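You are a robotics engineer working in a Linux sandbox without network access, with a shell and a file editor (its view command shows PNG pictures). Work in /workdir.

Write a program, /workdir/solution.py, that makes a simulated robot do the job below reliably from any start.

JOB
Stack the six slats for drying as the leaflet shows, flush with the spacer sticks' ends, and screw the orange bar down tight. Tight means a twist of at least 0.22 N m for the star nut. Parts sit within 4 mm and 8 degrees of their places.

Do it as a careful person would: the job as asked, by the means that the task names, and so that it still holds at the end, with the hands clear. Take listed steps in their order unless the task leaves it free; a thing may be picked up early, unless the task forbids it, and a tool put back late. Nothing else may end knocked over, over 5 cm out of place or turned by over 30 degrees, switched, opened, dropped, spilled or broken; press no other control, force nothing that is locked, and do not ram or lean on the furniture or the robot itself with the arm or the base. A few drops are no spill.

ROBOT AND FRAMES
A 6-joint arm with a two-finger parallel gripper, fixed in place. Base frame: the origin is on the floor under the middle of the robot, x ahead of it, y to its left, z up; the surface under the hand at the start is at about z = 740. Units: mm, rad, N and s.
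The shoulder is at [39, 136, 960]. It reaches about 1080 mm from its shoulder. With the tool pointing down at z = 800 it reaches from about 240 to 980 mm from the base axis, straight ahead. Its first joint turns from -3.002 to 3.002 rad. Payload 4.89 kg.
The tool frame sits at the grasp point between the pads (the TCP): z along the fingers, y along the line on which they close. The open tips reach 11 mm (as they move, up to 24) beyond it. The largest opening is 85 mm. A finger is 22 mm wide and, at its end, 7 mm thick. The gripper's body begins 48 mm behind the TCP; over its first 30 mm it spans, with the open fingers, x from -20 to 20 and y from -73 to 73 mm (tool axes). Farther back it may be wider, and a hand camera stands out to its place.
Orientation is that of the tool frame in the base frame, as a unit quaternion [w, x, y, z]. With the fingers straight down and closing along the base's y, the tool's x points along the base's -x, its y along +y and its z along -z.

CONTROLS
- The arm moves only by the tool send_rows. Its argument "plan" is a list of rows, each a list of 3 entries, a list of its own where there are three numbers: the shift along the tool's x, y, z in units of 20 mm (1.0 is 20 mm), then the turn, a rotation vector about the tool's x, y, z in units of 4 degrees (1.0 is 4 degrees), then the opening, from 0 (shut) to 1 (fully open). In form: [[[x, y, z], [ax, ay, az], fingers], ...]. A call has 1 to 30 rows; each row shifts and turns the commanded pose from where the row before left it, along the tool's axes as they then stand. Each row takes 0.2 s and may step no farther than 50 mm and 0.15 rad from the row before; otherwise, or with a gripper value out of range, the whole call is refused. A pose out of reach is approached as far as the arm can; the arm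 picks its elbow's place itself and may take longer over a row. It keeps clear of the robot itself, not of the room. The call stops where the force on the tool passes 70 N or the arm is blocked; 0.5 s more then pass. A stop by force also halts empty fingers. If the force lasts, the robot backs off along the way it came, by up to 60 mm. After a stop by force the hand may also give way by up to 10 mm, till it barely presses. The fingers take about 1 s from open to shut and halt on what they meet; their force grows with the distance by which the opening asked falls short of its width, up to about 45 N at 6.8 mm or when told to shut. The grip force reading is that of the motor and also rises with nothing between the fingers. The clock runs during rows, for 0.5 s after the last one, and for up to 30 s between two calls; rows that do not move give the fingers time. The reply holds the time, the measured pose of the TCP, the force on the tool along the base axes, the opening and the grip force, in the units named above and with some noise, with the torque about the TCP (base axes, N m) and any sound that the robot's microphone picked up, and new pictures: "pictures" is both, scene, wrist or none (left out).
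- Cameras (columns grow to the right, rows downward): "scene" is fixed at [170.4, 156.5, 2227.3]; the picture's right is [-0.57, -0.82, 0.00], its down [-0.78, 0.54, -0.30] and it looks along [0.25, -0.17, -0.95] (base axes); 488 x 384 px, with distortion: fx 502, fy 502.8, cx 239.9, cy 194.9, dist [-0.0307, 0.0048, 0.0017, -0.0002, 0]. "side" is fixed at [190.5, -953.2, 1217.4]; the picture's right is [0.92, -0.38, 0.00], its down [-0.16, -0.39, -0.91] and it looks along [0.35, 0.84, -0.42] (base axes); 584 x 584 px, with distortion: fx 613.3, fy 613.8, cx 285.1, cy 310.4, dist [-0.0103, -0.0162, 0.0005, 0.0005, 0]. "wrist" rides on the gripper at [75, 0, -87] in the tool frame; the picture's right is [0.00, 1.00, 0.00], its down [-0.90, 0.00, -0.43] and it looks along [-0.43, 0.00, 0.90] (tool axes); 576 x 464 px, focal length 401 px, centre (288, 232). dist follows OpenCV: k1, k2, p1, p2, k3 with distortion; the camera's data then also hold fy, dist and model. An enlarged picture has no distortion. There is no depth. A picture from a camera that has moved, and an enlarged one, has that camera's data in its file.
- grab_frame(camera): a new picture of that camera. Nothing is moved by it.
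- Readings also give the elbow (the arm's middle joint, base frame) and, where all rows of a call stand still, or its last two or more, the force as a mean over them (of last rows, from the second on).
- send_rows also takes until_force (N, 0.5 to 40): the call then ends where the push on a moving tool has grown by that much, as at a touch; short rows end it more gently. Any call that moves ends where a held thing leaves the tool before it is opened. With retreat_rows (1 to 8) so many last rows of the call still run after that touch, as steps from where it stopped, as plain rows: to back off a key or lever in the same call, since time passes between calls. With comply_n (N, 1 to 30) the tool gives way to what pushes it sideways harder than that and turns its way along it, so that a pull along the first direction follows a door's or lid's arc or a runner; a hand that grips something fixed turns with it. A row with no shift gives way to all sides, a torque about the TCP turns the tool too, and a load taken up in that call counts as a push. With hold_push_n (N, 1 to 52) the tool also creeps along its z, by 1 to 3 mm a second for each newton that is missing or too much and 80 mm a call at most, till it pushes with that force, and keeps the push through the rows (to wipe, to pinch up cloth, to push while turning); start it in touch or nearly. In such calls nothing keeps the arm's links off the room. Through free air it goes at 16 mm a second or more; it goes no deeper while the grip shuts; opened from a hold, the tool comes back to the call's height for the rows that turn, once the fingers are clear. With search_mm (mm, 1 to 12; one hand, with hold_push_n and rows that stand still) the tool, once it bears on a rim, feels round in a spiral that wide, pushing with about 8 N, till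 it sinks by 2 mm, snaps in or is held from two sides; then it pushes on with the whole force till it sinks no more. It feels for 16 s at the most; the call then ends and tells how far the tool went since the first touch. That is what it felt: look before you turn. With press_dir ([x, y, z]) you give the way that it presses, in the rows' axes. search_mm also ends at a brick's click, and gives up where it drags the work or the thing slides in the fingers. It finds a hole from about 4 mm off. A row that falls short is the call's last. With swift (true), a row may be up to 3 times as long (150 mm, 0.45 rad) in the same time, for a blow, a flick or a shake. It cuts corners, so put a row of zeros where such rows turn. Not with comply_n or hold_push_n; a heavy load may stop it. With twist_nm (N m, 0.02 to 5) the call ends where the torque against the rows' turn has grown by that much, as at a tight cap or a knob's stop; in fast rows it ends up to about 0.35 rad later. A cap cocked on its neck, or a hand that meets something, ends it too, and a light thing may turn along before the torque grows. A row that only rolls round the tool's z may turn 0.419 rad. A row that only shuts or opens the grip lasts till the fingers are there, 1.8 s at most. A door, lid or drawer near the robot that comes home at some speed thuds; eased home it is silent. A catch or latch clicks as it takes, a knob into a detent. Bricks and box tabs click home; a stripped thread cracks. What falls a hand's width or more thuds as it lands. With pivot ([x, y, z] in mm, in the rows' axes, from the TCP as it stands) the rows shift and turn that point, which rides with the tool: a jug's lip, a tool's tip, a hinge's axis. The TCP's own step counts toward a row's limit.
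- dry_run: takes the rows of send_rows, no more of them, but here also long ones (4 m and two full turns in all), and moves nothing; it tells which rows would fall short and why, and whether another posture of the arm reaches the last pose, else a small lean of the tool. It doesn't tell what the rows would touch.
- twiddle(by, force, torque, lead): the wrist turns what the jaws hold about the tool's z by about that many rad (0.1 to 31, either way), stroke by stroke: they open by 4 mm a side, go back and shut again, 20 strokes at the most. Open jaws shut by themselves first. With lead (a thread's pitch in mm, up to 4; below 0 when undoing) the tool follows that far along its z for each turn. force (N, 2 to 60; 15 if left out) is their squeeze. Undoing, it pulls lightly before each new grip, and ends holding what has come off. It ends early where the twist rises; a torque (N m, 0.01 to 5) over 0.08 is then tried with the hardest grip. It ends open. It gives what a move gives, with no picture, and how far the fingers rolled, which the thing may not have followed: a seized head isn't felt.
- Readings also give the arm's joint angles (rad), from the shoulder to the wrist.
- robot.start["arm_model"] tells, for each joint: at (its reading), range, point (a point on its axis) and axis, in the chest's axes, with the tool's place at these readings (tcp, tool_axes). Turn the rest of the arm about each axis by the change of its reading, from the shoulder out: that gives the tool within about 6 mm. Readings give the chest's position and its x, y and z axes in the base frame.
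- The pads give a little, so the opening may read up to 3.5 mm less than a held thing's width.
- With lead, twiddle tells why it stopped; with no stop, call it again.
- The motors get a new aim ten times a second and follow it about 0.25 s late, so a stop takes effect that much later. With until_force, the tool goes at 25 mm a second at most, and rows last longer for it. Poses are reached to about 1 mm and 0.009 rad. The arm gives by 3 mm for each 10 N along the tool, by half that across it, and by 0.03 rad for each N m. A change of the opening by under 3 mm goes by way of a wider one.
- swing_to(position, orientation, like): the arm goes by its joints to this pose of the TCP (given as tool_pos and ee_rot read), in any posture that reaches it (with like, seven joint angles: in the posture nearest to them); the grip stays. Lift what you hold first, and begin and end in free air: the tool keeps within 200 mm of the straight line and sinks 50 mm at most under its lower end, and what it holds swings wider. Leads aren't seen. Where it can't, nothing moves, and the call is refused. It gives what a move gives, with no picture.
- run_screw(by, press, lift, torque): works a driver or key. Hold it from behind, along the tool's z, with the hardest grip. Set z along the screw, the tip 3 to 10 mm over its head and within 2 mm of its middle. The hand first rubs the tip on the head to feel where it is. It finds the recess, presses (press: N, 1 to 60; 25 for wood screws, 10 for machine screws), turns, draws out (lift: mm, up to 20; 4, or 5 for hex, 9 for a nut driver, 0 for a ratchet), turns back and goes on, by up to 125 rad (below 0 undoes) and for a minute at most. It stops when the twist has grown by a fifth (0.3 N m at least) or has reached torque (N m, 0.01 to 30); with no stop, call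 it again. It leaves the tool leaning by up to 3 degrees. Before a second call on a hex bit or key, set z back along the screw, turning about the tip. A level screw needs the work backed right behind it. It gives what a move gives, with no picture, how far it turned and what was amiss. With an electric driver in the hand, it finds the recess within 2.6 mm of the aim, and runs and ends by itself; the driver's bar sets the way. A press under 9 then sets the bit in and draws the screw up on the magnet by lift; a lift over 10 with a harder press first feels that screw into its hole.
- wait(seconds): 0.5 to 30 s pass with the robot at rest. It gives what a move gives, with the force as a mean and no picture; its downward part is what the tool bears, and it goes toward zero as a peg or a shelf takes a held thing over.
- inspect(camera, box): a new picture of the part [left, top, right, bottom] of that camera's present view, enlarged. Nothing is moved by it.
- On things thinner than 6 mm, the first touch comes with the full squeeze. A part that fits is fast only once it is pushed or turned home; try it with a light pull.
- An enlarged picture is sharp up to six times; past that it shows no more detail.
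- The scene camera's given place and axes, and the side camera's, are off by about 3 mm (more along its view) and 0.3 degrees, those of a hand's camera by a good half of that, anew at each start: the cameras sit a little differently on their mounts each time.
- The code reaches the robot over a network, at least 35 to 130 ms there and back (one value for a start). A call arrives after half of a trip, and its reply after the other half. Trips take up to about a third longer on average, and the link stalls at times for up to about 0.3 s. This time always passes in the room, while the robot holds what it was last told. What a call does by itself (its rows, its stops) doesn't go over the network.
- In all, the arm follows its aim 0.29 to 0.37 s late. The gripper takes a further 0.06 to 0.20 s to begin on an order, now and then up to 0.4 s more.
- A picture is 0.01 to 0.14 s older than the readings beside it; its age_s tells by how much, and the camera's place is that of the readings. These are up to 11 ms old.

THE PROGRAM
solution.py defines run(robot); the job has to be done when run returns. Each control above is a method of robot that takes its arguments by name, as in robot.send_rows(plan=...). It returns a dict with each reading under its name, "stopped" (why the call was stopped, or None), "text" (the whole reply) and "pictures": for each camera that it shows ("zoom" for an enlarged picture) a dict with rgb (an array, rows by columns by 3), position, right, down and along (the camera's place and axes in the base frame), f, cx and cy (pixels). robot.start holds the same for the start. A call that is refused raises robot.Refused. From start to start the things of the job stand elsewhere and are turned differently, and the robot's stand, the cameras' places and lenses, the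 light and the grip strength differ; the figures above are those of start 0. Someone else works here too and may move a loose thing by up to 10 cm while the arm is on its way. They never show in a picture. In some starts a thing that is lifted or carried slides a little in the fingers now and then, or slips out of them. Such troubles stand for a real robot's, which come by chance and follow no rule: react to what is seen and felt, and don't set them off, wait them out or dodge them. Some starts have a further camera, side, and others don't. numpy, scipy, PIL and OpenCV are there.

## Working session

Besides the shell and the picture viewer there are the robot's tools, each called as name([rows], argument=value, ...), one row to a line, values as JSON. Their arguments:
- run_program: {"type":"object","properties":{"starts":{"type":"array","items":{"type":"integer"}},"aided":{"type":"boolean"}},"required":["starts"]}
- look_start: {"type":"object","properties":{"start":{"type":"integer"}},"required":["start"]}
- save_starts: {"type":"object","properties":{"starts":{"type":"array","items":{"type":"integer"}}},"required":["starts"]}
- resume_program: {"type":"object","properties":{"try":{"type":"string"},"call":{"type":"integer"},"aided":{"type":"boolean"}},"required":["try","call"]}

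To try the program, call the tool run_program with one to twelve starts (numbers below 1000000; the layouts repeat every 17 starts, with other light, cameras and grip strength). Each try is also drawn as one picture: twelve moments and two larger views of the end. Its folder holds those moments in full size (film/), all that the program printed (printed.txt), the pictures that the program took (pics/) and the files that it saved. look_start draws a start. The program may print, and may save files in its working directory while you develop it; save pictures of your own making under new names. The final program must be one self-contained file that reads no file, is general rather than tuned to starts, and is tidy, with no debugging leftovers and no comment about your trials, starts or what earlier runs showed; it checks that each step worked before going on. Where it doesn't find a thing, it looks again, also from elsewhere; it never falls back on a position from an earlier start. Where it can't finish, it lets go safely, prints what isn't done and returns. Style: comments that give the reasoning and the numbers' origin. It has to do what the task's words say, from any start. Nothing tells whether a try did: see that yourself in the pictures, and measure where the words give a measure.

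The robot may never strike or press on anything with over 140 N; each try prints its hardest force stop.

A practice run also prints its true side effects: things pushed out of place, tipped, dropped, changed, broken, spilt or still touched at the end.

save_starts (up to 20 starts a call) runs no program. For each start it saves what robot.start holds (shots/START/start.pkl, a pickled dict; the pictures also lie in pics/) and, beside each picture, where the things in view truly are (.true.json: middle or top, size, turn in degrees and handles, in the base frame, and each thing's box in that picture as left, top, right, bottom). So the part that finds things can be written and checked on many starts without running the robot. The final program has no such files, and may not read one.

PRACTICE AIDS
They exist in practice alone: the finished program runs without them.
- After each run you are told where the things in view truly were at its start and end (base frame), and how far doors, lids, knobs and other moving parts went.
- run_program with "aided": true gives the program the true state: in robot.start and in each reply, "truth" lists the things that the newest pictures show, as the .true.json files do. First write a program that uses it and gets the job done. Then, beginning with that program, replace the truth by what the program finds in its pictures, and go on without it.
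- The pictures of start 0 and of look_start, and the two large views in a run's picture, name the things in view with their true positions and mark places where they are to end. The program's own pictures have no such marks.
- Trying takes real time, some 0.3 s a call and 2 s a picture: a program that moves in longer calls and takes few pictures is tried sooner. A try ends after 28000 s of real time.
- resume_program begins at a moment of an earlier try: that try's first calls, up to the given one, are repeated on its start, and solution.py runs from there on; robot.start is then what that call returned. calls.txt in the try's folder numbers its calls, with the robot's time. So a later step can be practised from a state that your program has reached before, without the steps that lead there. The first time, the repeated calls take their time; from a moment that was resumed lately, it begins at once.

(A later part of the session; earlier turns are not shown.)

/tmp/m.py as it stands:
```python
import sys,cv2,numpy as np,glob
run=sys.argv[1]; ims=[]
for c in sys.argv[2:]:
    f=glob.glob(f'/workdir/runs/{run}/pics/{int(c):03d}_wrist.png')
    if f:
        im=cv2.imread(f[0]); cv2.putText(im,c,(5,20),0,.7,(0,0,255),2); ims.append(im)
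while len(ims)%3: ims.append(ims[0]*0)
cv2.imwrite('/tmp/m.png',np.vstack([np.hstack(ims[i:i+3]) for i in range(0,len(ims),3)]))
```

```bash
cd /workdir; sed -n 470,900p src/d_job.py; cat dev/tail.py
```

```text
        self.held = None
        return part

    def free_place(self):
        """The tool's pose that lays the held part on the nearest place where it has 30 mm of
        room, and where a plain grasp will reach it."""
        hand, solids = self.hand, self.solids()
        now = hand.pose @ self.held.pose
        places = sorted((flat(x, y, BENCH, yaw) for x in range(-360, 481, 30)
                         for y in range(-150, 121, 30)
                         for yaw in (heading(now), np.pi / 2, -np.pi / 2, 0.0, np.pi)),
                        key=lambda place: apart(place, now))
        # Leaning toward its camera, the hand would touch the bench with it at about 45 degrees.
        for most_lean in np.radians([50, 44, 38, 30]):
            down = set_down(self.held, most_lean) @ inverse(self.held.pose)
            if hand.room(flat(0, 0, BENCH + 5) @ down, hand.width, [BENCH_TOP]) < 3:
                continue
            for place in places:
                tool = place @ down
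                if (hand.reaches(tool, 50) and hand.reaches(self.aloft(tool))
                        and hand.reaches(upright(*place[:2, 3], CARRY_Z), 50)
                        and clearance(self.load_points(tool), solids) > 30
                        and hand.room(tool, hand.width + 10, solids) > 10):
                    return tool
        raise Setback(f"there is no free place for the {self.held.kind.name}")

    def lower_and_let_go(self, z):
        """Lowers the held part till it touches, at about this height of the tool. The fingers
        draw back along themselves, so that a tipped part slides off the lower one."""
        hand = self.hand
        if not hand.feel(at_height(hand.aim, z + 6), 2.5):
            hand.feel(at_height(hand.aim, z - 10))
        sunk = 1 - hand.room(hand.pose, hand.width + 7.5, [BENCH_TOP])
        if sunk > 0:
            hand.move(shift(z=sunk) @ hand.aim)
        part = self.let_go()
        hand.move(hand.aim @ shift(z=-25), 6.0)
        if part.lies_at(BENCH):
            self.loose.append(part.laid_at(BENCH))
        else:
            self.doubt = part.middle()

    def put_aside(self):
        tool = self.free_place()
        self.travel(shift(z=35) @ tool)
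        self.lower_and_let_go(tool[2, 3])

    def plan_drag(self, part):
        """The shift that gives a hemmed-in part room for a grasp, with the tool's pose and the
        opening to press on its top: with both tips along it, or else with shut fingers."""
        hand, kind, others = self.hand, part.kind, self.solids(but=part)
        points, middle = part.points(), part.middle()
        top = points[np.linalg.norm(points - middle, axis=1) < 35][:, 2].max()
        presses = [(flat(*middle[:2], top, heading(part.pose) + yaw) @ turn(y=pitch)
                    @ shift(z=tip_reach(width) + 11 * abs(np.tan(pitch))) @ DOWN, width)
                   for pitch in np.radians([0, -15, 15, -30, 30])
                   for width, yaw in ((60, np.pi / 2), (60, -np.pi / 2), (0, 0), (0, np.pi))
                   if not (width and kind is NUT)]
        touching = min(0.0, clearance(points, others)) - 1.5
        options = []
        for angle in heading(part.pose) + np.arange(16) * np.pi / 8:
            for distance in range(10, 171, 10):
                way = shift(distance * np.cos(angle), distance * np.sin(angle))
                if (clearance(apply(way, points), others) < touching
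                        or apply(way, middle)[1] < min(middle[1], BENCH_Y[0] + 70)):
                    break
                room = max(hand.room(way @ grasp.over(part), grasp.opening, others)
                           for grasp in grasps(kind)[:6])
                if room > 2:
                    options.append((min(room, 8) - distance / 25, way))
        for _, way in sorted(options, key=lambda option: -option[0])[:20]:
            for tool, width in presses:
                if all(hand.reaches(pose) and hand.room(pose, width, others) > 1
                       for pose in hand.line(shift(z=1) @ tool, shift(z=1) @ way @ tool, 15.0)):
                    return way, tool, width
        return None

    def drag(self, part, way, tool, width):
        """The pads grip better than the bench does, so a press draws even the bar along. It is
        3.5 mm deep, which the arm's give makes about 12 N."""
        hand = self.hand
        hand.opening, self.doubt = width, apply(way, part.middle())
        self.travel(shift(z=20) @ tool)
        if hand.feel(shift(z=-8) @ tool, 1.5):
            hand.move(shift(z=-3.5) @ hand.aim, 1.0)
            hand.move(way @ hand.aim, 4.0)
            part.pose = way @ part.pose
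        hand.move(shift(z=20) @ hand.aim, 8.0)

    # ----------------------------------------------------------------------------- placing

    def plan_place(self, step):
        """The part's target, turned whichever of its equal ways suits the hand, and the gap
        over it at which the hand has room to open: 0 except beside the end wall."""
        hand, solids = self.hand, self.solids()
        options = []
        for way in step.kind.ways:
            target = step.target @ way
            tool = target @ inverse(self.held.pose)
            if hand.reaches(at_height(tool, CARRY_Z)):
                last = posture(hand.frame @ tool)[1]
                gaps = (gap for gap in range(13)
                        if hand.room(shift(z=gap) @ tool, step.kind.grip + 7, solids) > 0.7)
                options += [(gap, abs(last), target) for gap in itertools.islice(gaps, 1)]
        if not options:
            raise Setback(f"the {step.kind.name} cannot be placed as it is held")
        gap, _, target = min(options, key=lambda option: option[:2])
        return target, gap

    def lay_slat(self, target):
        """Its ends are out of the camera's view, so the slat is lowered 12 mm short of its place
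        and felt against the end wall, which is 3 mm past that place."""
        hand = self.hand
        tool = target @ inverse(self.held.pose)
        hand.move(shift(12, 0, hand.aim[2, 3] - tool[2, 3]) @ tool)
        if hand.feel(shift(12, 0, 9) @ tool, 3.5, 4.0):
            return False
        # A slat that has slid in the fingers touches early, and would rub on its way to the wall.
        hand.feel(shift(12, 0, -4) @ tool)
        if hand.pose[2, 3] > tool[2, 3] + 2.5:
            return False
        tool = at_height(tool, hand.pose[2, 3])
        hand.settle(shift(12, 0, 4) @ tool)
        if not hand.feel(shift(-20, 0, 4) @ tool, 0.9):
            raise Setback("the slat did not reach the end wall")
        tool = shift(hand.pose[0, 3] + 2.7 - tool[0, 3]) @ tool
        hand.settle(shift(z=3) @ tool)
        return hand.feel(shift(z=-4) @ tool, 0.8)

    def thread(self, target, gap):
        """Lowers the held stick or bar over the rods, till it rests or hangs gap mm over its seat.

        The holes have 0.75 mm of play, about the arm's own error. So the hand yields to a rod's
        sideways push, and where the part catches, on a rod's top or its shank, the hand circles
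        with a light press till it drops.
        """
        hand = self.hand
        seat = target[2, 3]
        end = seat + gap if gap else seat - 4

        def tool(z):
            return at_height(target, z) @ inverse(self.held.pose)

        foot, last_touch, stalls = ROD_TOP + 3, np.inf, 0
        hand.settle(tool(foot + 4), point=self.held.pose[:3, 3])
        hand.follow([], still=4)
        free = hand.force
        while foot > end:
            ledge = max(z for z in (ROD_TOP, SHANK_TOP, end + 4, -np.inf) if z < foot + 2.9)
            near = foot < ledge + 3.1
            goal = max(end, ledge - 4 if near else max(foot - 15, ledge + 3))
            touched = hand.feel(tool(goal), 0.7 if near else 1.5, 3.0 if near else 5.0, still=3)
            foot = (hand.pose @ self.held.pose)[2, 3] if touched else goal
            # The bar's seat is only 3 mm under the shanks' tops: one end may still hang there.
            sure = self.held.kind is not BAR or foot > last_touch - 0.8
            if touched and sure and foot < seat + gap + 1.6:
                break
            push = (hand.force - free) * [1, 1, 0]
            if np.linalg.norm(push) > (1.8 if touched else 1.0):
                # The arm gives by 0.15 mm for each N; a little more frees the hole's wall.
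                hand.trim = hand.trim + np.clip(0.22 * push, -1, 1)
                hand.move(tool(foot))
            if touched:
                stalls, last_touch = stalls + 1 if foot > last_touch - 1.5 else 1, foot
                if stalls > 3 and foot < seat + gap + 6:
                    break       # it rests, having slid down in the fingers
                if stalls > 5:
                    return False
                radius = min(0.7 + 0.5 * stalls, 3.5 if foot > ROD_TOP - 3 else 2.2)
                shares = np.arange(1, 25) / 24
                hand.follow([shift(*hand.trim) @ shift(
                    *(radius * np.sin(np.pi * share) * np.array([np.cos(angle), np.sin(angle)])))
                    @ tool(foot - min(1.4, 8 * share))
                    for share, angle in zip(shares, 6 * np.pi * shares + stalls)])
                hand.move(tool(foot - 0.7))
        return True

    def start_nut(self, target):
        """Sets the nut on the rod, whose plain tip goes 7 mm into it before the thread begins.
        The robot feels round in a spiral till the nut sinks, and pushes it home."""
        hand = self.hand
        tool = at_height(target, ROD_TOP) @ inverse(self.held.pose)
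        hand.settle(shift(z=7) @ tool, point=self.held.pose[:3, 3])
        if not hand.feel(shift(z=-10) @ tool, 0.8):
            return False
        hand.rest(hold_push_n=8, search_mm=4)
        return ROD_TOP - 11 < (hand.pose @ self.held.pose)[2, 3] < ROD_TOP - 4.5

    def turn_nut(self, x, foot, yaw):
        """Centres the open fingers on a nut and turns it till it is tight; the thread is M8."""
        hand = self.hand
        hand.settle(upright(x, 0, foot + NUT_FLOOR + tip_reach(NUT.grip), yaw))
        for _ in range(5):
            if "rose to the torque" in hand.twiddle(by=31, force=15, lead=1.25, torque=TIGHT):
                return
        raise Setback("the star nut does not come tight")

    def place(self, step):
        """Seats the held part. If it does not go home, it is lifted and measured again."""
        hand = self.hand
        for _ in range(3):
            target, _ = self.plan_place(step)
            self.travel(at_height(target @ inverse(self.held.pose), CARRY_Z))
            self.measure_held()
            target, gap = self.plan_place(step)
            seated = (self.lay_slat(target) if step.kind is SLAT else
                      self.start_nut(target) if step.kind is NUT else self.thread(target, gap))
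            if seated and self.is_holding():
                break
        else:
            raise Setback(f"the {step.kind.name} does not go into its place")
        part = self.let_go()
        if step.kind is NUT:
            self.turn_nut(target[0, 3], part.pose[2, 3], heading(hand.aim @ DOWN))
        step.part = Part(step.kind, target)

    # ---------------------------------------------------------------------------- checking

    def reopen(self, step, part):
        """Counts a step, and all those over it, as not done; part is where its part now is."""
        step.part = part
        for other in self.steps:
            if other.part and (other is step or other.z > step.z):
                self.loose.append(other.part)
                other.part = None

    def find_placed(self, step, views):
        """A step's part in the views, sought first in its place and then round about."""
        kind, solids = step.kind, self.solids(but=step.part)
        seen = Part(kind, step.target, 0.0)
        for x, y, yaw in [(0, 0, 0), *itertools.product(*SEARCH_ON_STACK[kind])]:
            fit = fit_part(views, kind, step.target @ flat(x, y, 0, yaw),
                           LYING if kind is SLAT else THREADED, (), (6, 4, 2, 2), solids)
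            seen = fit if fit.support > seen.support + 0.05 else seen
            if seen.support > 0.65:
                break
        return seen

    def inspect(self, z, covered=False):
        """Looks along a course, from over its near end, and from all sides where there is doubt.
        A part that is out of its place counts as loose again; one that is not seen has to be
        sought, unless others cover it."""
        hand = self.hand
        course = [step for step in self.steps if step.part and step.z == z]
        hand.follow(self.rising())
        yaw = np.round(heading(hand.aim @ DOWN) / (np.pi / 2)) * np.pi / 2
        view = self.look_from(flat(0, 0, max(CARRY_Z, z + 140), yaw)
                              @ shift(70 - course[0].kind.outline[:, 0].max()) @ DOWN)
        for step in course:
            seen = self.find_placed(step, [view])
            if not step.is_met(seen) or seen.support < 0.4 and not covered:
                seen = self.find_placed(step, [view] + self.look_round(step.target[:3, 3]))
            if seen.support < (0.6 if covered else 0.4):
                if not covered:
                    self.reopen(step, None)
                    self.doubt = step.target[:3, 3]
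            elif step.is_met(seen):
                step.part = seen
            else:
                self.reopen(step, seen)

    def inspect_after_fall(self):
        """A falling part can only have moved the two top courses, and none under a nut."""
        self.shaken = False
        for depth in (0, 1):
            placed = [step for step in self.steps if step.part]
            heights = sorted({step.z for step in placed}, reverse=True)
            if len(heights) > depth and placed[-1].kind is not NUT:
                self.inspect(heights[depth], covered=depth > 0)

    def feel_top(self, x, y, top, yaw):
        """How far over that height the shut fingers meet something; they press in by 0.7 mm."""
        hand = self.hand
        tool = upright(x, y, top + tip_reach(0), yaw)
        hand.follow(self.rising())
        hand.grip(0.0)
        self.travel(shift(z=9) @ tool)
        hand.feel(shift(z=-6) @ tool, 0.8)
        high = hand.pose[2, 3] + 0.7 - tool[2, 3]
        hand.follow(self.rising())
        return high

    def check_bar(self, step):
        """Feels for both ends of the bar. One that hangs on a rod's shank is 3 mm too high, and
        its nut would tighten without pressing on the stack; then the bar is put on again."""
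        highs = [self.feel_top(x, -35, step.z + BAR.height, np.pi / 2) for x in (-ROD_X, ROD_X)]
        if max(highs) > 1.6:
            self.reopen(step, step.part)

    def check_nut(self, step):
        """Tries a nut's twist again, since the other nut draws the bar down under it; then feels
        for its top with shut fingers, as a nut that jammed on the thread is tight too."""
        hand, x = self.hand, step.target[0, 3]
        top = step.z + NUT.height
        hand.follow(self.rising())
        hand.opening = 50.0
        self.travel(upright(x, 0, top + 45))
        view = hand.look()
        nut = best_of(fit_part([view], NUT, step.target @ turn(z=yaw), THREADED, (), (6, 4, 3, 2))
                      for yaw in np.arange(6) * NUT.period / 6)
        if nut.support < 0.35:
            step.part = None
            raise Setback("a star nut is not in its place")
        yaw = np.pi / 2 + wrap(heading(nut.pose) - np.pi / 2, NUT.period)
        hand.move(upright(x, 0, top + 35, yaw))
        self.turn_nut(x, step.z + 1, yaw)
        if not -3 < self.feel_top(x, 0, top, yaw) < 1.6:
            raise Setback("a star nut is tight, but not down on the bar")

    # --------------------------------------------------------------------------- the whole

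    def advance(self, step):
        """One piece of work toward a step. Parts that lie astray come first, from the top down."""
        astray = sorted((part for part in self.loose if not part.lies_at(BENCH)),
                        key=lambda part: -part.middle()[2])
        in_way = [part for part in astray if clearance(part.points(), [STACK_SPACE]) < 0]
        if self.shaken and not in_way:
            self.inspect_after_fall()
            return
        wanted = [part for part in self.loose if part.kind is step.kind]
        ready = [] if in_way else sorted((part for part in wanted if part not in astray),
                                         key=lambda part: self.best_grasp(part, step.raised)[0])
        for part in astray + ready:
            raised = step.raised if part in wanted else 0.0
            if self.best_grasp(part, raised)[1]:
                grasp = self.take(part, raised)
                if part in astray:
                    self.doubt = part.middle()      # it may have hidden or moved what is under it
                if grasp.plain and part in wanted and not self.shaken and in_way in ([], [part]):
                    self.place(step)
                    if step.kind is not NUT:
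                        self.inspect(step.z)
                    if step.kind is BAR and step.part:
                        self.check_bar(step)
                else:
                    self.put_aside()
                return
        if not in_way + wanted:
            raise NotSeen(f"no {step.kind.name} is to be seen")
        self.make_room(in_way or wanted)

    def make_room(self, blocked):
        """For parts that no grasp fits: drags one clear, or else takes a neighbour away."""
        for part in blocked:
            plan = self.plan_drag(part)
            if plan:
                self.drag(part, *plan)
                return
        points = np.concatenate([part.points() for part in blocked])
        placed = [step for step in self.steps if step.part]
        if placed and placed[-1].kind is not NUT and clearance(points, [STACK_SPACE]) < 0:
            self.reopen(placed[-1], placed[-1].part)
        for part in sorted(self.loose, key=lambda part: clearance(points, part.boxes())):
            near = clearance(points, part.boxes()) < 40 or not part.lies_at(BENCH)
            if near and part not in blocked and self.best_grasp(part)[1]:
                self.take(part)
                self.put_aside()
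                return
        # They may have been mistaken, so they are sought afresh.
        self.loose = [part for part in self.loose if part not in blocked]
        raise Setback(f"the fingers have no room at the {blocked[0].kind.name}")

    def free_hand(self):
        """Lays down what the fingers still hold, and lifts the hand clear."""
        if self.held:
            self.hand.follow([], still=3)
            if self.is_holding():
                self.put_aside()
            else:
                self.held, self.shaken = None, True
        self.hand.follow(self.rising())

    def work(self):
        """Goes on till the job is done, or till six setbacks in a row have brought no progress."""
        prepared, setbacks, most_done = False, 0, 0
        for _ in range(5 * len(self.steps)):
            try:
                if not prepared:
                    self.prepare(setbacks)
                    prepared = True
                self.free_hand()
                if self.doubt is not None:
                    self.survey(setbacks)
                to_do = [step for step in self.steps if not step.part]
                if len(self.steps) - len(to_do) > most_done:
                    setbacks, most_done = 0, len(self.steps) - len(to_do)
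                if to_do:
                    self.advance(to_do[0])
                else:
                    for step in self.steps[-2:]:
                        self.check_nut(step)
                    self.look_from(upright(0, -100, SURVEY_Z))
                    return
            except (Setback, self.robot.Refused) as setback:
                setbacks += 1
                if setbacks > 6:
                    raise
                print(f"Trying again: {setback}.")
                if setbacks == 3:
                    self.loose = []     # a mistaken part would keep the true one from being sought
                # Trouble shows under the hand; a part that is not seen hides best at the stack.
                spot = np.zeros(3) if isinstance(setback, NotSeen) else self.hand.pose[:3, 3]
                self.doubt = spot if prepared else None
        raise Setback("the parts do not stay in their places")

    def give_up(self):
        """Leaves the hand empty and clear; if no free place can be reached, the part is set down
        straight under it."""
        try:
            self.free_hand()
        except (Setback, self.robot.Refused):
            if self.is_holding():
                drop = self.load_points(self.hand.aim)[:, 2].min() - BENCH
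                self.lower_and_let_go(self.hand.aim[2, 3] - drop)
            self.held = None
            self.hand.follow(self.rising())


def run(robot):
    job = Job(robot)
    try:
        job.work()
        print("Done: the slats are stacked and both star nuts are tight.")
    except (Setback, robot.Refused) as trouble:
        left = ", ".join(step.kind.name for step in job.steps if not step.part)
        print(f"Not finished: {trouble}. Still to do: {left or 'the check of the star nuts'}.")
        with contextlib.suppress(Setback, robot.Refused):
            job.give_up()


# ======== development only
import pickle as _pk, time as _tm, traceback as _tb
np.set_printoptions(suppress=True,precision=1,linewidth=200)
_LOG=open('log.txt','w'); _REC=[]; _G={}
def _log(*a): print(f"[{_G['job'].hand.reply.get('t',0):.0f}]" if 'job' in _G else '',*a,file=_LOG,flush=True)
def _six(T): return f"({T[0,3]:.1f},{T[1,3]:.1f},{T[2,3]:.1f}|{np.degrees(rotvec(T)).round(1)})"
_NAME={'slat':'fresh sawn slat'}
def _truth(kind,pose):
    h=_G['job'].hand; T=[t for t in (h.reply.get('truth') or []) if t['name']==_NAME.get(kind.name,kind.name)]
    if not T: return ''
    c=pose@shift(z=kind.height/2); t=min(T,key=lambda t:np.linalg.norm(apply(inverse(h.frame),t['centre'])-c[:3,3]))
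    return f"truth-est {apply(inverse(h.frame),t['centre'])-c[:3,3]} yaw {np.degrees(wrap(np.radians(t.get('yaw',0))-heading(h.frame@c),kind.period)):.1f} tilt {t.get('tilt')}"
def _small(r):
    r=dict(r); r['pictures']={n:dict(p,rgb=cv2.imencode('.jpg',p['rgb'][:,:,::-1],[cv2.IMWRITE_JPEG_QUALITY,98,cv2.IMWRITE_JPEG_SAMPLING_FACTOR,cv2.IMWRITE_JPEG_SAMPLING_FACTOR_444])[1].tobytes()) for n,p in (r.get('pictures') or {}).items()}
    return r
class _Rob:
    def __init__(s,r): s._r=r; s.start=r.start; s.Refused=r.Refused; _REC.append(('start',{},_small(r.start)))
    def __getattr__(s,n):
        def f(**k):
            r=getattr(s._r,n)(**k); _REC.append((n,k,_small(r)))
            if n=='twiddle': _log('  twiddle',k,'|',' '.join(l for l in r['text'].split('\n') if 'rolled' in l or 'stopped' in l or 'sound' in l),r['tool_pos'][2],r['width'])
            elif 'sound' in r.get('text',''): _log('  SOUND',[l for l in r['text'].split('\n') if 'sound' in l])
            return r
        return f
def _wrap(cls,name,after):
    old=getattr(cls,name)
    def new(s,*a,**k):
        try: r=old(s,*a,**k)
        except Setback as e:
            if not getattr(e,'said',0): _log('SETBACK in',name,e,'call',len(_REC)-1,_six(_G['job'].hand.pose)); e.said=1
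            raise
        after(s,r,*a,**k); return r
    setattr(cls,name,new)
_wrap(Job,'calibrate',lambda s,r,*a:_log('frame',_six(s.hand.frame),'mount',_six(s.hand.mount),'grey',round(s.hand.grey,2)))
_wrap(Job,'find_loose',lambda s,r,*a:_log('loose',' '.join(f"{p.kind.name.split()[-1]}({p.pose[0,3]:.0f},{p.pose[1,3]:.0f},{p.pose[2,3]:.0f};{p.support:.2f})" for p in s.loose)))
_wrap(Job,'take',lambda s,r,p,*a:_log('TOOK',p.kind.name,_six(p.pose),f"cost {r.cost:.0f} plain {r.plain} w {s.hand.width} F {s.hand.reply['grasp_force']} call {len(_REC)-1}"))
_wrap(Job,'measure_held',lambda s,r:_log('  held',_six(DOWN@s.held.pose),f"sup {s.held.support:.2f}",_truth(s.held.kind,s.hand.pose@s.held.pose),'call',len(_REC)-1))
_wrap(Job,'let_go',lambda s,r:_log('  let go',_six(r.pose)))
_wrap(Job,'inspect',lambda s,r,z,**k:[_log('  seen',_six(o.part.pose),f"sup {o.part.support:.2f}",_truth(o.kind,o.part.pose),'call',len(_REC)-1) for o in s.steps if o.part and o.z==z])
_wrap(Job,'look_round',lambda s,r,p:_log('  round',np.array(p),len(r)))
for _n in ('advance','free_hand','prepare','place','put_aside','survey','work'): _wrap(Job,_n,lambda *a,**k:None)
def _feel(s,r,goal,*a,**k):
    j=_G['job']
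    if j.held and (r or k.get('still')): _log('    feel',r,_six(s.pose@j.held.pose),'err',(s.pose-goal)[:2,3],'F',s.force)
_wrap(Hand,'feel',_feel)
_wrap(Job,'check_nut',lambda s,r,*a:_log('NUT ok'))
_wrap(Job,'feel_top',lambda s,r,*a:_log('  TOP',round(r,2),'F',s.hand.force))
_wrap(Job,'reopen',lambda s,r,st,p:_log('REOPEN',st.kind.name,st.z,_six(p.pose) if p else None))
_wrap(Job,'drag',lambda s,r,p,w,t,o:_log('DRAG',p.kind.name,_six(p.pose),w[:2,3],o,'call',len(_REC)-1))
_wrap(Job,'seek',lambda s,r,k,*a:_log('SEEK',k.name,r,*((_six(s.loose[-1].pose),round(s.loose[-1].support,2),_truth(k,s.loose[-1].pose)) if r else ()),'call',len(_REC)-1))
def _sd(s):
    e=inverse(s.aim)@s.pose
    if abs(e[:3,3]).max()>3.5 or abs(rotvec(e)).max()>.02: _log('  drift',_six(e))
    _osd(s)
_osd=Hand.shed_drift; Hand.shed_drift=_sd
_wrap(Job,'start_nut',lambda s,r,*a:_log('    search',r,_six(s.hand.pose@s.held.pose),s.hand.reply['stopped']))
_oi=Job.__init__
def _ni(s,r): _oi(s,r); _G['job']=s
Job.__init__=_ni
_run=run
def run(robot):
    try: _run(_Rob(robot))
    except Exception: print(_tb.format_exc()[-1500:])
    _log('END')
    h=_G['job'].hand
    if h.reply.get('truth') is not None:
        TT=list(h.reply['truth'])+list(robot.grab_frame(camera='scene').get('truth') or []); E=[]
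        for s in _G['job'].steps:
            c=s.target@shift(z=s.kind.height/2); T=[t for t in TT if t['name']==_NAME.get(s.kind.name,s.kind.name)]
            if T:
                t=min(T,key=lambda t:np.linalg.norm(apply(inverse(h.frame),t['centre'])-c[:3,3])); e=apply(inverse(h.frame),t['centre'])-c[:3,3]
                E.append((np.linalg.norm(e[:2]),abs(e[2]),0 if s.kind is NUT else abs(np.degrees(wrap(np.radians(t['yaw'])-heading(h.frame@c),np.pi)))))
        _log('FINAL n',len(E),'xy,z,yaw',np.max(E,axis=0))
    import resource; _log('MEM',resource.getrusage(0).ru_maxrss//1024,'cpu',round(_tm.process_time()))
    _pk.dump(_REC,open('rec.pkl','wb'))
```

```bash
cd /workdir; ls runs | tail -30; cat dev/calls.py dev/sum.py dev/m.py dev/load.py; sed -n 1,140p runs/020_start26/log.txt | cut -c1-200
```

```text
016_start15
016_start3
016_start6
016_start9
017_start19
017_start22
017_start25
017_start27
017_start29
017_start30
017_start31
017_start33
018_start12
018_start13
018_start19
018_start7
018_start8
018_start9
019_start10
019_start2
020_start17
020_start18
020_start20
020_start21
020_start23
020_start24
020_start26
020_start28
020_start32
020_start36
import sys
sys.path.insert(0,'/workdir/dev')
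exec(open('/workdir/dev/load.py').read())
rec,h=loadrun(sys.argv[1])
for c in range(int(sys.argv[2]),min(len(rec),int(sys.argv[3])+1)):
    n,k,r=rec[c]
    if 'tool_pos' not in r: print(c,n); continue
    T=h.pose_in(r); S=np.eye(4)
    for row in k.get('plan',[]): S=S@twist(np.r_[np.array(row[0])*20,np.radians(np.array(row[1])*4)])
    print(c,n[:5],len(k.get('plan',[])),'d',(T[:3,:3]@S[:3,3]).round(1),'->',T[:3,3].round(1),'tilt',np.degrees(lean(T)).round(0),'w',r['width'],'F',(h.frame[:3,:3].T@r['wrist_force']).round(1),{a:b for a,b in k.items() if a!='plan'} or '',(r['stopped'] or '')[:60])
import sys,re,glob
for d in sorted(glob.glob(f'/workdir/runs/{sys.argv[1]}_start*'),key=lambda x:int(x.split('start')[-1])):
    L=open(d+'/log.txt').read().split('\n'); out=[]; cur=''
    for l in L:
        if 'TOOK' in l:
            m=re.search(r'TOOK (.*?) \(.*cost (\S+) plain (\w+)',l); out.append(' '+m[1].split()[-1][:2]+('' if m[2]=='-5' else f'c{m[2]}')+':')
        elif 'feel True' in l and out and not out[-1].startswith(' sl'): out[-1]+='t'+re.search(r'\((.*?)\|',l)[1].split(',')[2][:3]
        elif '  held (' in l and out and float(re.search(r'sup (\S+)',l)[1])<0.75: out[-1]+='H'+re.search(r'sup (\S+)',l)[1]
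        elif '  seen (' in l and float(re.search(r'sup (\S+)',l)[1])<0.6: out[-1]+='S'+re.search(r'sup (\S+)',l)[1]
        elif 'injected' in l: pass
        elif any(k in l for k in ('INJECT','SETBACK','SOUND','SEEK','DRAG','REOPEN')): out.append('\n   '+l[:150]+'\n  ')
        elif 'twiddle' in l: out[-1]+=' r'+(re.search(r'rolled: (-?\d+)',l) or ['','?'])[1]+('!' if 'rose' in l else '')
        elif 'TOP' in l: out.append(' T'+l.split()[2])
        elif 'FINAL' in l or 'END' in l: out.append(' '+l)
    print(d.split('_')[-1],''.join(out))
import sys
exec(open('/workdir/dev/load.py').read())
rec,h=loadrun(sys.argv[1]); ims=[]
a=sys.argv[2:]
cs=[c for x in a for c in (range(int(x.split('-')[0]),int(x.split('-')[1])+1) if '-' in x else [int(x)])]
for c in cs:
    p=(rec[c][2].get('pictures') or {}).get('wrist')
    if p is not None:
        im=p['rgb'][:,:,::-1].copy(); cv2.putText(im,str(c),(5,20),0,.7,(0,0,255),2); ims.append(im)
n=min(3,len(ims))
while len(ims)%n: ims.append(ims[0]*0)
cv2.imwrite('/tmp/m.png',np.vstack([np.hstack(ims[i:i+n]) for i in range(0,len(ims),n)]))
import glob,pickle,time,sys
np_=None
for f in sorted(glob.glob('/workdir/src/*.py')): exec(compile(open(f).read(),f,'exec'))
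np.set_printoptions(suppress=True,precision=2,linewidth=200)
def toolpose(pos,q):
    T=shift(*pos); T[:3,:3]=Rotation.from_quat([*q[1:],q[0]]).as_matrix(); return T
def mkview(s,frame=np.eye(4),mount=np.eye(4),grey=0):
    T=inverse(frame)@toolpose(s['pos'],s['q'])
    return View(s['pic'],frame,mount,grey,[b.at(T) for b in finger_boxes(s['w'])])
def draw(view,items,k=2,solids=()):
    im=cv2.resize(view.picture['rgb'][:,:,::-1],None,fx=k,fy=k,interpolation=cv2.INTER_CUBIC).copy()
    for edges,pose in items:
        P,n,f,c=find_edges(view,edges,pose,1.5,None,solids)
        for p,cc in zip(view.project(apply(pose,P[:,0])),c):
            x,y=((p+.5)*k-.5).round().astype(int); im[y:y+1+(k>2),x:x+1+(k>2)]=(0,255,0) if cc else (0,0,255)
    return im
import re
def loadrun(name):
    rec=pickle.load(open(f'/workdir/runs/{name}/rec.pkl','rb'))
    for _,_,r in rec:
        for p in (r.get('pictures') or {}).values():
            if isinstance(p.get('rgb'),bytes): p['rgb']=np.ascontiguousarray(cv2.imdecode(np.frombuffer(p['rgb'],np.uint8),1)[:,:,::-1])
    l=[x for x in open(f'/workdir/runs/{name}/log.txt') if ' frame ' in x][0]
    n=[float(x) for x in re.findall(r'-?\d+\.\d*',l[l.index('frame'):])]
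    class R: start=rec[0][2]
    h=Hand(R); h.frame=twist(np.r_[n[:3],np.radians(n[3:6])]); h.mount=twist(np.r_[n[6:9],np.radians(n[9:12])]); h.grey=n[12]
    return rec,h
def handview(h,r): return View(r['pictures']['wrist'],h.frame@h.pose_in(r),h.mount,h.grey,finger_boxes(r['width']))
def crop(im,c,w,hh):
    x=int(np.clip(c[0]-w/2,0,im.shape[1]-w)); y=int(np.clip(c[1]-hh/2,0,im.shape[0]-hh)); return im[y:y+hh,x:x+w]
[65] frame (649.4,-85.2,0.0|[ -0.  -0. -90.]) mount (2.2,0.9,-1.5|[ 0.   0.1 -0.1]) grey -0.02
[65] loose slat(-168,-102,740;0.88) slat(412,-69,740;0.84) slat(224,-132,740;0.88) slat(-405,-57,740;0.74) slat(-282,-131,740;0.75) slat(297,-105,740;0.73) bar(1,-167,740;0.96) stick(-279,54,740;0.93)
[98] TOOK slat (-167.9,-101.6,740.0|[-0.   0.  94.1]) cost -5 plain True w 49.9 F 26.0 call 34
[104]   held (0.9,-0.1,-24.7|[-0.   0.1  0. ]) sup 0.86 truth-est [-0.1  0.2 -0.2] yaw -0.2 tilt 0 call 36
[116]     feel True (13.0,39.9,764.5|[ 0.1 -0.1  0.2]) err [ 0.9 -0.1] F [0.7 0.4 1.3]
[125]     feel True (-2.4,40.1,767.8|[-0.  -0.1  0. ]) err [17.6  0.1] F [ 0.2 -0.7 -1. ]
[130]     feel True (1.2,39.6,764.2|[ 0.1 -0.1  0.2]) err [ 0.8 -0.4] F [0.2 0.2 0.9]
[132]   let go (1.2,39.6,764.2|[ 0.1 -0.1  0.2])
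[137]   seen (1.0,39.3,764.0|[0.  0.  0.2]) sup 0.90 truth-est [-0.2  0.3 -0.5] yaw -0.2 tilt 0 call 54
[156] TOOK slat (411.5,-68.9,740.0|[-0.   0.  77.9]) cost -5 plain True w 50.2 F 25.6 call 66
[161]   drift (3.7,-1.4,-0.5|[ 0.2  0.1 -0. ])
[162]   held (0.0,-0.1,-27.5|[0.  0.4 0.2]) sup 0.87 truth-est [ 0.3  0.2 -0.4] yaw -0.2 tilt 1 call 68
[174]     feel True (15.8,-40.0,764.5|[ 0.1 -0.   0.2]) err [ 3.8 -0. ] F [ 0.3 -0.3 -0.2]
[182]     feel True (-2.9,-40.2,767.9|[ 0.1 -0.   0.2]) err [17.1 -0.2] F [ 0.8  0.2 -1.2]
[186]     feel True (-0.4,-40.3,764.6|[ 0.  -0.1  0.3]) err [-0.2 -0.3] F [0.6 0.2 1.4]
[188]   let go (-0.4,-40.3,764.6|[ 0.  -0.1  0.3])
[192]   drift (-3.9,2.4,-1.2|[ 0.2 -0.1 -0.2])
[193]   seen (1.0,39.4,764.0|[0.  0.  0.2]) sup 0.97 truth-est [-0.3  0.2 -0.5] yaw -0.2 tilt 0 call 84
[193]   seen (0.3,-40.4,764.0|[0.  0.  0.2]) sup 0.89 truth-est [-0.5 -0.  -0.5] yaw -0.2 tilt 0 call 84
[210] TOOK spacer stick (-278.9,54.4,740.0|[ 0.  -0.  -2.5]) cost -5 plain True w 21.8 F 25.6 call 95
[216]   held (-30.2,0.1,-29.0|[ 0.  -0.1  0.1]) sup 0.91 truth-est [ 0.2  1.8 -2.7] yaw 0.1 tilt 3 call 97
[226]     feel False (-86.4,-1.1,859.9|[ 0.3  0.  89.9]) err [-1.2 -1.2] F [ 0.1  0.1 -0.1]
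[229]     feel False (-86.1,-0.7,844.6|[ 0.2 -0.2 90. ]) err [-1.1 -0.8] F [2.9 0.4 1. ]
[232]     feel False (-86.0,-0.9,842.5|[ 0.2  0.  90. ]) err [-0.9 -0.9] F [ 1.  -0.2  0.1]
[234]     feel True (-86.1,-0.9,842.1|[ 0.3  0.1 89.9]) err [-0.9 -0.9] F [0.1 0.1 0.4]
[242]     feel True (-86.2,-0.4,841.9|[ 0.2  0.  90. ]) err [-1.1 -0.4] F [0.3 0.3 0.4]
[251]     feel False (-85.4,-0.5,837.3|[ 0.2  0.  90. ]) err [-0.3 -0.5] F [-0.  -0.3 -0.3]
[255]     feel False (-85.8,-1.3,821.2|[ 0.2  0.  90. ]) err [-0.7 -1.3] F [ 0.  -0.2 -0.2]
[258]     feel False (-84.8,-0.5,806.5|[-0.1  0.3 90. ]) err [ 0.3 -0.4] F [-0.2 -2.9  0.1]
[263]     feel False (-85.8,-1.1,793.6|[ 0.2  0.  90. ]) err [-0.7 -1.1] F [ 0.9  0.1 -0.2]
[267]     feel False (-85.1,-0.8,786.4|[ 0.2  0.  90. ]) err [-0.  -0.8] F [-0.  -0.6  0. ]
[269]   let go (-85.1,-0.8,786.4|[ 0.2  0.  90. ])
[273]   drift (1.4,3.5,1.8|[-0.2  0.   0.1])
[274]   seen (-85.5,-0.2,779.0|[ 0.  -0.  89.9]) sup 0.72 truth-est [ 0.3  0.8 -0. ] yaw 0.1 tilt 0 call 124
[293] TOOK spacer stick (143.6,87.9,740.0|[  0.   -0.  162.2]) cost -5 plain True w 22.0 F 25.3 call 135
[299]   held (-28.6,0.2,-26.4|[  0.2   0.  179.9]) sup 0.97 truth-est [ 0.   0.3 -0.1] yaw 0.1 tilt 0 call 137
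[307]     feel False (84.8,0.1,860.4|[ -0.2  -0.2 -90. ]) err [-0.2  0.2] F [-0.  -0.3 -0.1]
[311]     feel False (85.3,-0.1,845.5|[ -0.2  -0.2 -90. ]) err [ 0.3 -0. ] F [ 0.1 -0.1 -0.3]
[312]     feel False (85.4,-0.1,844.2|[ -0.2  -0.2 -90. ]) err [ 0.4 -0. ] F [-0.2  0.1 -0.2]
[316]     feel False (85.3,-0.6,837.6|[  0.   0. -90.]) err [ 0.3 -0.6] F [-0.2  2.1  0.1]
[320]     feel False (85.6,0.4,822.2|[ -0.2  -0.2 -90. ]) err [0.6 0.5] F [-0.1 -0.  -0.2]
[324]     feel False (85.9,0.3,805.4|[ -0.2  -0.2 -90. ]) err [0.9 0.4] F [-0.2 -0.2 -0.3]
[328]     feel False (85.5,-0.1,790.7|[ -0.2  -0.2 -90. ]) err [ 0.5 -0. ] F [-0.3  0.  -0.1]
[330]     feel False (85.7,-0.0,781.1|[ -0.2  -0.2 -90. ]) err [0.7 0.1] F [-0.2  0.2 -0.1]
[332]     feel True (85.1,0.8,779.4|[ -0.1  -0.1 -90. ]) err [0.1 0.9] F [1.  1.  1.5]
[334]   let go (85.1,0.8,779.4|[ -0.1  -0.1 -90. ])
[339]   drift (-4.2,-2.9,2.0|[ 0.1 -0.  -0. ])
[340]   seen (-85.8,-0.6,779.0|[ 0.  -0.  89.9]) sup 0.72 truth-est [ 0.5  1.2 -0. ] yaw 0.1 tilt 0 call 154
[340]   seen (85.0,-0.1,779.0|[ 0.  -0.  90.1]) sup 0.97 truth-est [-0.2  1.7 -0. ] yaw -0.1 tilt 0 call 154
[357] TOOK slat (223.8,-132.0,740.0|[ 0.  -0.  91.6]) cost -5 plain True w 50.1 F 25.7 call 166
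[363]   held (1.3,0.2,-24.9|[ 0.  -0.2 -0.1]) sup 0.90 truth-est [-0.6 -0.3 -0.4] yaw 0.1 tilt 0 call 168
[373]     feel True (9.9,39.3,792.8|[ 0.2 -0.2  0. ]) err [-2.2 -0.8] F [-0.6  0.7  0.5]
[378]     feel True (11.3,40.2,797.8|[ 0.2 -0.2  0. ]) err [31.2  0.1] F [ 0.2  0.  -0.3]
[384]     feel True (14.4,40.0,798.0|[ 0.3 -0.2  0. ]) err [ 0.4 -0.2] F [0.4 0.5 1.5]
[386]   let go (14.4,40.0,798.0|[ 0.3 -0.2  0. ])
[389]   drift (2.4,0.1,-4.2|[-0.  -0.3 -0.1])
[390]   seen (-2.1,37.8,793.0|[0.  0.  0.1]) sup 0.73 truth-est [15.9  0.8 -0.5] yaw -0.1 tilt 0 call 185
[406] TOOK slat (-404.7,-57.3,740.0|[-0.   0.  80.2]) cost -5 plain True w 50.0 F 25.4 call 195
[412]   held (-0.0,-0.2,-25.0|[ 0.  -0.2 -0.1]) sup 0.84 truth-est [1.5 0.4 0.2] yaw -0.1 tilt 0 call 197
[422]     feel True (10.6,-40.7,792.4|[ 0.1 -0.1 -0. ]) err [-1.5 -0.7] F [-0.1  1.2  0.6]
[428]     feel True (-4.1,-40.1,796.7|[0.1 0.  0.1]) err [15.9 -0.1] F [ 1.6 -0.1 -0.7]
[434]     feel True (-1.6,-40.2,792.4|[ 0.  -0.   0.1]) err [-0.3 -0.2] F [-0.4  0.9  0.3]
[436]   let go (-1.6,-40.2,792.4|[ 0.  -0.   0.1])
[462]   round [  0.  40. 793.] 4
[462] REOPEN slat 793.0 (13.7,38.1,793.0|[0.  0.  0.2])
[462]   seen (0.0,-40.5,793.0|[ 0.   0.  -0.1]) sup 0.89 truth-est [-0.2  0.1 -0.5] yaw 0.1 tilt 0 call 221
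[481] TOOK slat (13.5,38.5,793.0|[0.  0.  0.3]) cost -5 plain True w 50.0 F 25.5 call 230
[484]   held (-0.1,-0.1,-25.0|[-0.   0.   0.2]) sup 0.80 truth-est [ 0.   0.3 -0.1] yaw -0.2 tilt 0 call 232
[494]     feel True (11.9,40.2,793.4|[-0.1  0.3 -0.3]) err [0.  0.2] F [ 1.  -0.4  0.8]
[502]     feel True (-2.1,39.7,797.8|[-0.   0.  -0.2]) err [17.9 -0.3] F [ 1.1  0.5 -0.3]
[509]     feel True (0.1,39.5,793.2|[-0.1  0.3 -0.3]) err [-0.4 -0.5] F [ 0.3  0.  -0.4]
[510]   let go (0.1,39.5,793.2|[-0.1  0.3 -0.3])
[515]   seen (0.1,39.0,793.0|[ 0.   0.  -0.4]) sup 0.88 truth-est [-0.3  0.6 -0.5] yaw 0.4 tilt 0 call 249
[515]   seen (-0.1,-40.5,793.0|[ 0.  0. -0.]) sup 0.92 truth-est [-0.2  0.1 -0.5] yaw 0.0 tilt 0 call 249
[538]   round [ 13.5  38.5 800.5] 4
[570] loose slat(-282,-131,740;0.77) slat(297,-105,740;0.72) bar(2,-167,740;0.95) stick(292,96,740;0.96) stick(-368,164,740;0.89) nut(-160,112,740;0.93) nut(147,-83,740;0.93)
[588] TOOK spacer stick (292.1,96.3,740.0|[0.  0.  3.3]) cost -5 plain True w 22.1 F 25.7 call 283
[593]   drift (2.1,-3.7,1.3|[-0.1 -0.1  0.1])
[594]   held (-28.8,0.2,-28.5|[-0.  -0.   0.1]) sup 0.94 truth-est [ 0.2  0.4 -0.2] yaw -0.0 tilt 0 call 285
[604]     feel False (-86.3,1.6,860.9|[ 0.1  0.1 90. ]) err [-1.2  1.5] F [ 0.5 -0.2 -0.1]
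[607]     feel False (-85.6,0.6,845.4|[ 0.1  0.1 90. ]) err [-0.5  0.5] F [ 0.2  0.  -0.3]
[609]     feel False (-85.9,1.3,843.8|[ 0.1  0.1 90. ]) err [-0.8  1.2] F [-0.2  0.1 -0.3]
[611]     feel True (-86.1,1.7,841.5|[-0.2 -0.  90.1]) err [-1.2  1.7] F [-0.4 -0.2  0.1]
[619]     feel True (-85.9,1.3,839.1|[-0.1 -0.1 90.2]) err [-1.1  1.2] F [ 1.1  1.1 -0.7]
[628]     feel False (-86.1,0.8,837.1|[-0.1  0.1 90.1]) err [-1.1  0.8] F [ 0.2 -0.1 -0.4]
[631]     feel False (-85.6,0.8,821.3|[-0.1  0.1 90.1]) err [-0.6  0.8] F [ 0.   0.1 -0.4]
[634]     feel False (-86.2,1.4,811.2|[-0.1  0.1 90.1]) err [-1.2  1.4] F [ 0.1 -0.  -0.1]
[636]     feel True (-86.1,1.4,807.9|[-0.1 -0.1 90.1]) err [-1.2  1.3] F [-0.8 -0.2  0.1]
[638]   let go (-86.1,1.4,807.9|[-0.1 -0.1 90.1])
[643]   seen (-86.2,-1.1,808.0|[ 0. -0. 90.]) sup 0.77 truth-est [-0.   2.6 -0. ] yaw 0.0 tilt 0 call 307
[661] TOOK spacer stick (-367.6,163.8,740.0|[ 0.   0.  94.3]) cost -5 plain True w 22.1 F 26.2 call 318
[667]   held (-29.6,0.3,-27.1|[-0.   0.  -0.2]) sup 0.99 truth-est [ 0.3  0.6 -0.2] yaw -0.1 tilt 0 call 320
[674]     feel False (84.9,0.6,858.5|[ 0.2  0.2 90.1]) err [-0.   0.6] F [-0.1  0.2 -0.5]
[678]     feel False (84.5,1.4,842.9|[-0.   0.4 90.1]) err [-0.4  1.6] F [ 0.6 -3.1  0.7]
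[680]     feel False (84.5,1.3,841.4|[ 0.2  0.2 90.1]) err [-0.4  1.3] F [ 0.  -0.4 -0.3]
[684]     feel False (84.8,1.0,834.0|[ 0.2  0.2 90.1]) err [-0.1  1. ] F [ 0.2 -0.2 -0.5]
[687]     feel False (84.9,-0.0,819.4|[ 0.2  0.2 90.1]) err [-0. -0.] F [ 0.   0.2 -0.6]
[690]     feel False (84.9,0.3,810.4|[ 0.2  0.2 90.1]) err [-0.   0.3] F [-0.2 -0.1 -0.4]
[692]     feel True (85.0,-0.3,808.2|[ 0.1  0.3 90.1]) err [ 0.1 -0.2] F [0.9 0.3 1. ]
[694]   let go (85.0,-0.3,808.2|[ 0.1  0.3 90.1])
[699]   seen (-86.0,-1.4,808.0|[ 0. -0. 90.]) sup 0.72 truth-est [-0.3  3.  -0. ] yaw -0.0 tilt 0 call 334
[699]   seen (85.2,-0.2,808.0|[-0.  -0.  90.2]) sup 0.74 truth-est [-0.4 -0.1  0. ] yaw -0.2 tilt 0 call 334
[716] TOOK slat (-282.5,-131.1,740.0|[ 0.   0.  91.1]) cost -5 plain True w 50.0 F 25.3 call 345
[721]   held (-0.1,-0.5,-25.0|[ 0.  -0.1 -0.1]) sup 0.86 truth-est [0.5 0.  0.4] yaw -0.1 tilt 0 call 347
[730]     feel True (11.7,41.1,821.6|[-0.1  0.   0. ]) err [-0.3  1.1] F [0.7 0.6 0. ]
[738]     feel True (-3.0,40.0,826.1|[-0.1  0.2  0. ]) err [17.  0.] F [ 0.5  0.2 -0.7]
[741]     feel True (-0.2,40.3,821.8|[-0.1  0.   0. ]) err [0.1 0.3] F [-0.5  1.9  0.5]
[743]   let go (-0.2,40.3,821.8|[-0.1  0.   0. ])
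[748]   seen (0.6,40.4,822.0|[0.  0.  0.1]) sup 0.93 truth-est [ 0.2  0.2 -0.5] yaw -0.1 tilt 0 call 361
[764] TOOK slat (296.8,-105.0,740.0|[-0. -0. 91.]) cost -5 plain True w 49.9 F 26.0 call 371
[770]   held (1.8,-0.3,-24.5|[-0.   0.1  0.1]) sup 0.83 truth-est [-0.9  0.5 -0. ] yaw -0.3 tilt 0 call 373
[778]     feel True (11.6,-38.5,821.9|[-0.   0.1  0.3]) err [-0.4  1.5] F [ 0.1 -0.2  0.6]
[785]     feel True (-1.2,-38.7,825.6|[-0.   0.1  0.2]) err [18.8  1.3] F [ 1.8  0.2 -1.3]
[788]     feel True (1.5,-40.0,822.1|[-0.   0.1  0.3]) err [0. 0.] F [-0.4  0.2  0.8]
[789]   let go (1.5,-40.0,822.1|[-0.   0.1  0.3])
[794]   seen (0.5,40.5,822.0|[0.  0.  0.1]) sup 0.92 truth-est [ 0.3  0.1 -0.5] yaw -0.1 tilt 0 call 386
[794]   seen (0.2,-39.9,822.0|[-0.  -0.   0.2]) sup 0.83 truth-est [-0.5  0.5 -0.5] yaw -0.2 tilt 0 call 386
[816] TOOK press bar (1.6,-166.8,740.1|[  0.  -0. 175.]) cost -5 plain True w 28.1 F 25.7 call 399
[825]   held (17.3,-0.2,-26.2|[ 0.   0.2 -0. ]) sup 0.91 truth-est [-0. -0.  0.] yaw -0.3 tilt 0 call 402
[835]     feel False (-0.1,-0.5,859.2|[-0.1 -0.1  0.1]) err [-0.2 -0.5] F [-0.   0.3 -3.1]
[839]     feel False (0.4,-0.6,844.8|[-0.1 -0.1 -0. ]) err [ 0.3 -0.6] F [-0.4  1.6 -3.2]
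[841]     feel False (0.4,-0.6,842.7|[-0.1 -0.1  0.1]) err [ 0.3 -0.6] F [-0.3  0.6 -3.1]
[844]     feel True (0.4,-0.4,839.6|[-0.1 -0.1  0.1]) err [ 0.3 -0.4] F [ 0.2  0.1 -2.5]
[852]     feel True (0.2,-0.1,837.6|[-0.1 -0.1  0.1]) err [ 0.1 -0.1] F [-0.   0.1 -3.9]
[860]     feel False (-0.4,0.6,836.9|[-0.1  0.   0.1]) err [-0.4  0.6] F [ 0.2 -0.  -2.9]
[861]     feel True (-0.4,-0.5,837.0|[-0.1  0.  -0. ]) err [-0.4 -0.4] F [-0.3  1.8 -3.4]
[863]   let go (-0.4,-0.5,837.0|[-0.1  0.  -0. ])
[868]   seen (0.1,-0.6,837.0|[ 0.  -0.   0.1]) sup 0.96 truth-est [-0.3  0.2 -0. ] yaw -0.1 tilt 0 call 423
[880]   TOP 0.2 F [-0.4  1.   0.4]
[890]   TOP 0.1 F [-0.7  0.3 -0.3]
[897]   drift (-0.8,3.5,-3.6|[-0.3 -0.   0.1])
[908] TOOK star nut (-160.0,112.5,740.0|[-0.  -0.  37.4]) cost -5 plain True w 32.5 F 25.6 call 443
[914]   held (0.4,0.3,-30.5|[-0.  0. 60.]) sup 0.64 truth-est [ 0.6 -0.   0.3] yaw -0.1 tilt 1 call 445
[921]     feel True (-83.7,0.6,863.6|[  0.1   0.2 120.1]) err [1.4 0.6] F [-0.1  0.2  0.7]
[925]     search True (-85.4,0.6,856.1|[  0.2   0.1 120.1]) stopped in row 3: it sank and bears again, or is held from two sides; the commanded pose is now the measured one
[927]   let go (-85.4,0.6,856.1|[  0.2   0.1 120.1])
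[928]   twiddle {'by': 31, 'force': 15, 'lead': 1.25, 'torque': 0.35} | fingers rolled: 17.977 882.6 50.0
[996]   twiddle {'by': 31, 'force': 15, 'lead': 1.25, 'torque': 0.35} | fingers rolled: 15.708 881.6 49.5
[1064]   twiddle {'by': 31, 'force': 15, 'lead': 1.25, 'torque': 0.35} | fingers rolled: 5.445 stopped: the twist at the wrist rose to the torque asked for 880.6 49.5
[1118] TOOK star nut (146.9,-83.2,740.0|[ 0.   0.  35.6]) cost -5 plain True w 32.4 F 25.8 call 464
```

```bash
cd /workdir; python3 dev/calls.py 020_start26 168 186; python3 dev/m.py 020_start26 168 185 197
```

```text
Traceback (most recent call last):
  File "/workdir/dev/calls.py", line 4, in <module>
    rec,h=loadrun(sys.argv[1])
          ~~~~~~~^^^^^^^^^^^^^
  File "<string>", line 19, in loadrun
FileNotFoundError: [Errno 2] No such file or directory: '/workdir/runs/020_start26/rec.pkl'
Traceback (most recent call last):
  File "/workdir/dev/m.py", line 3, in <module>
    rec,h=loadrun(sys.argv[1]); ims=[]
          ~~~~~~~^^^^^^^^^^^^^
  File "<string>", line 19, in loadrun
FileNotFoundError: [Errno 2] No such file or directory: '/workdir/runs/020_start26/rec.pkl'
```

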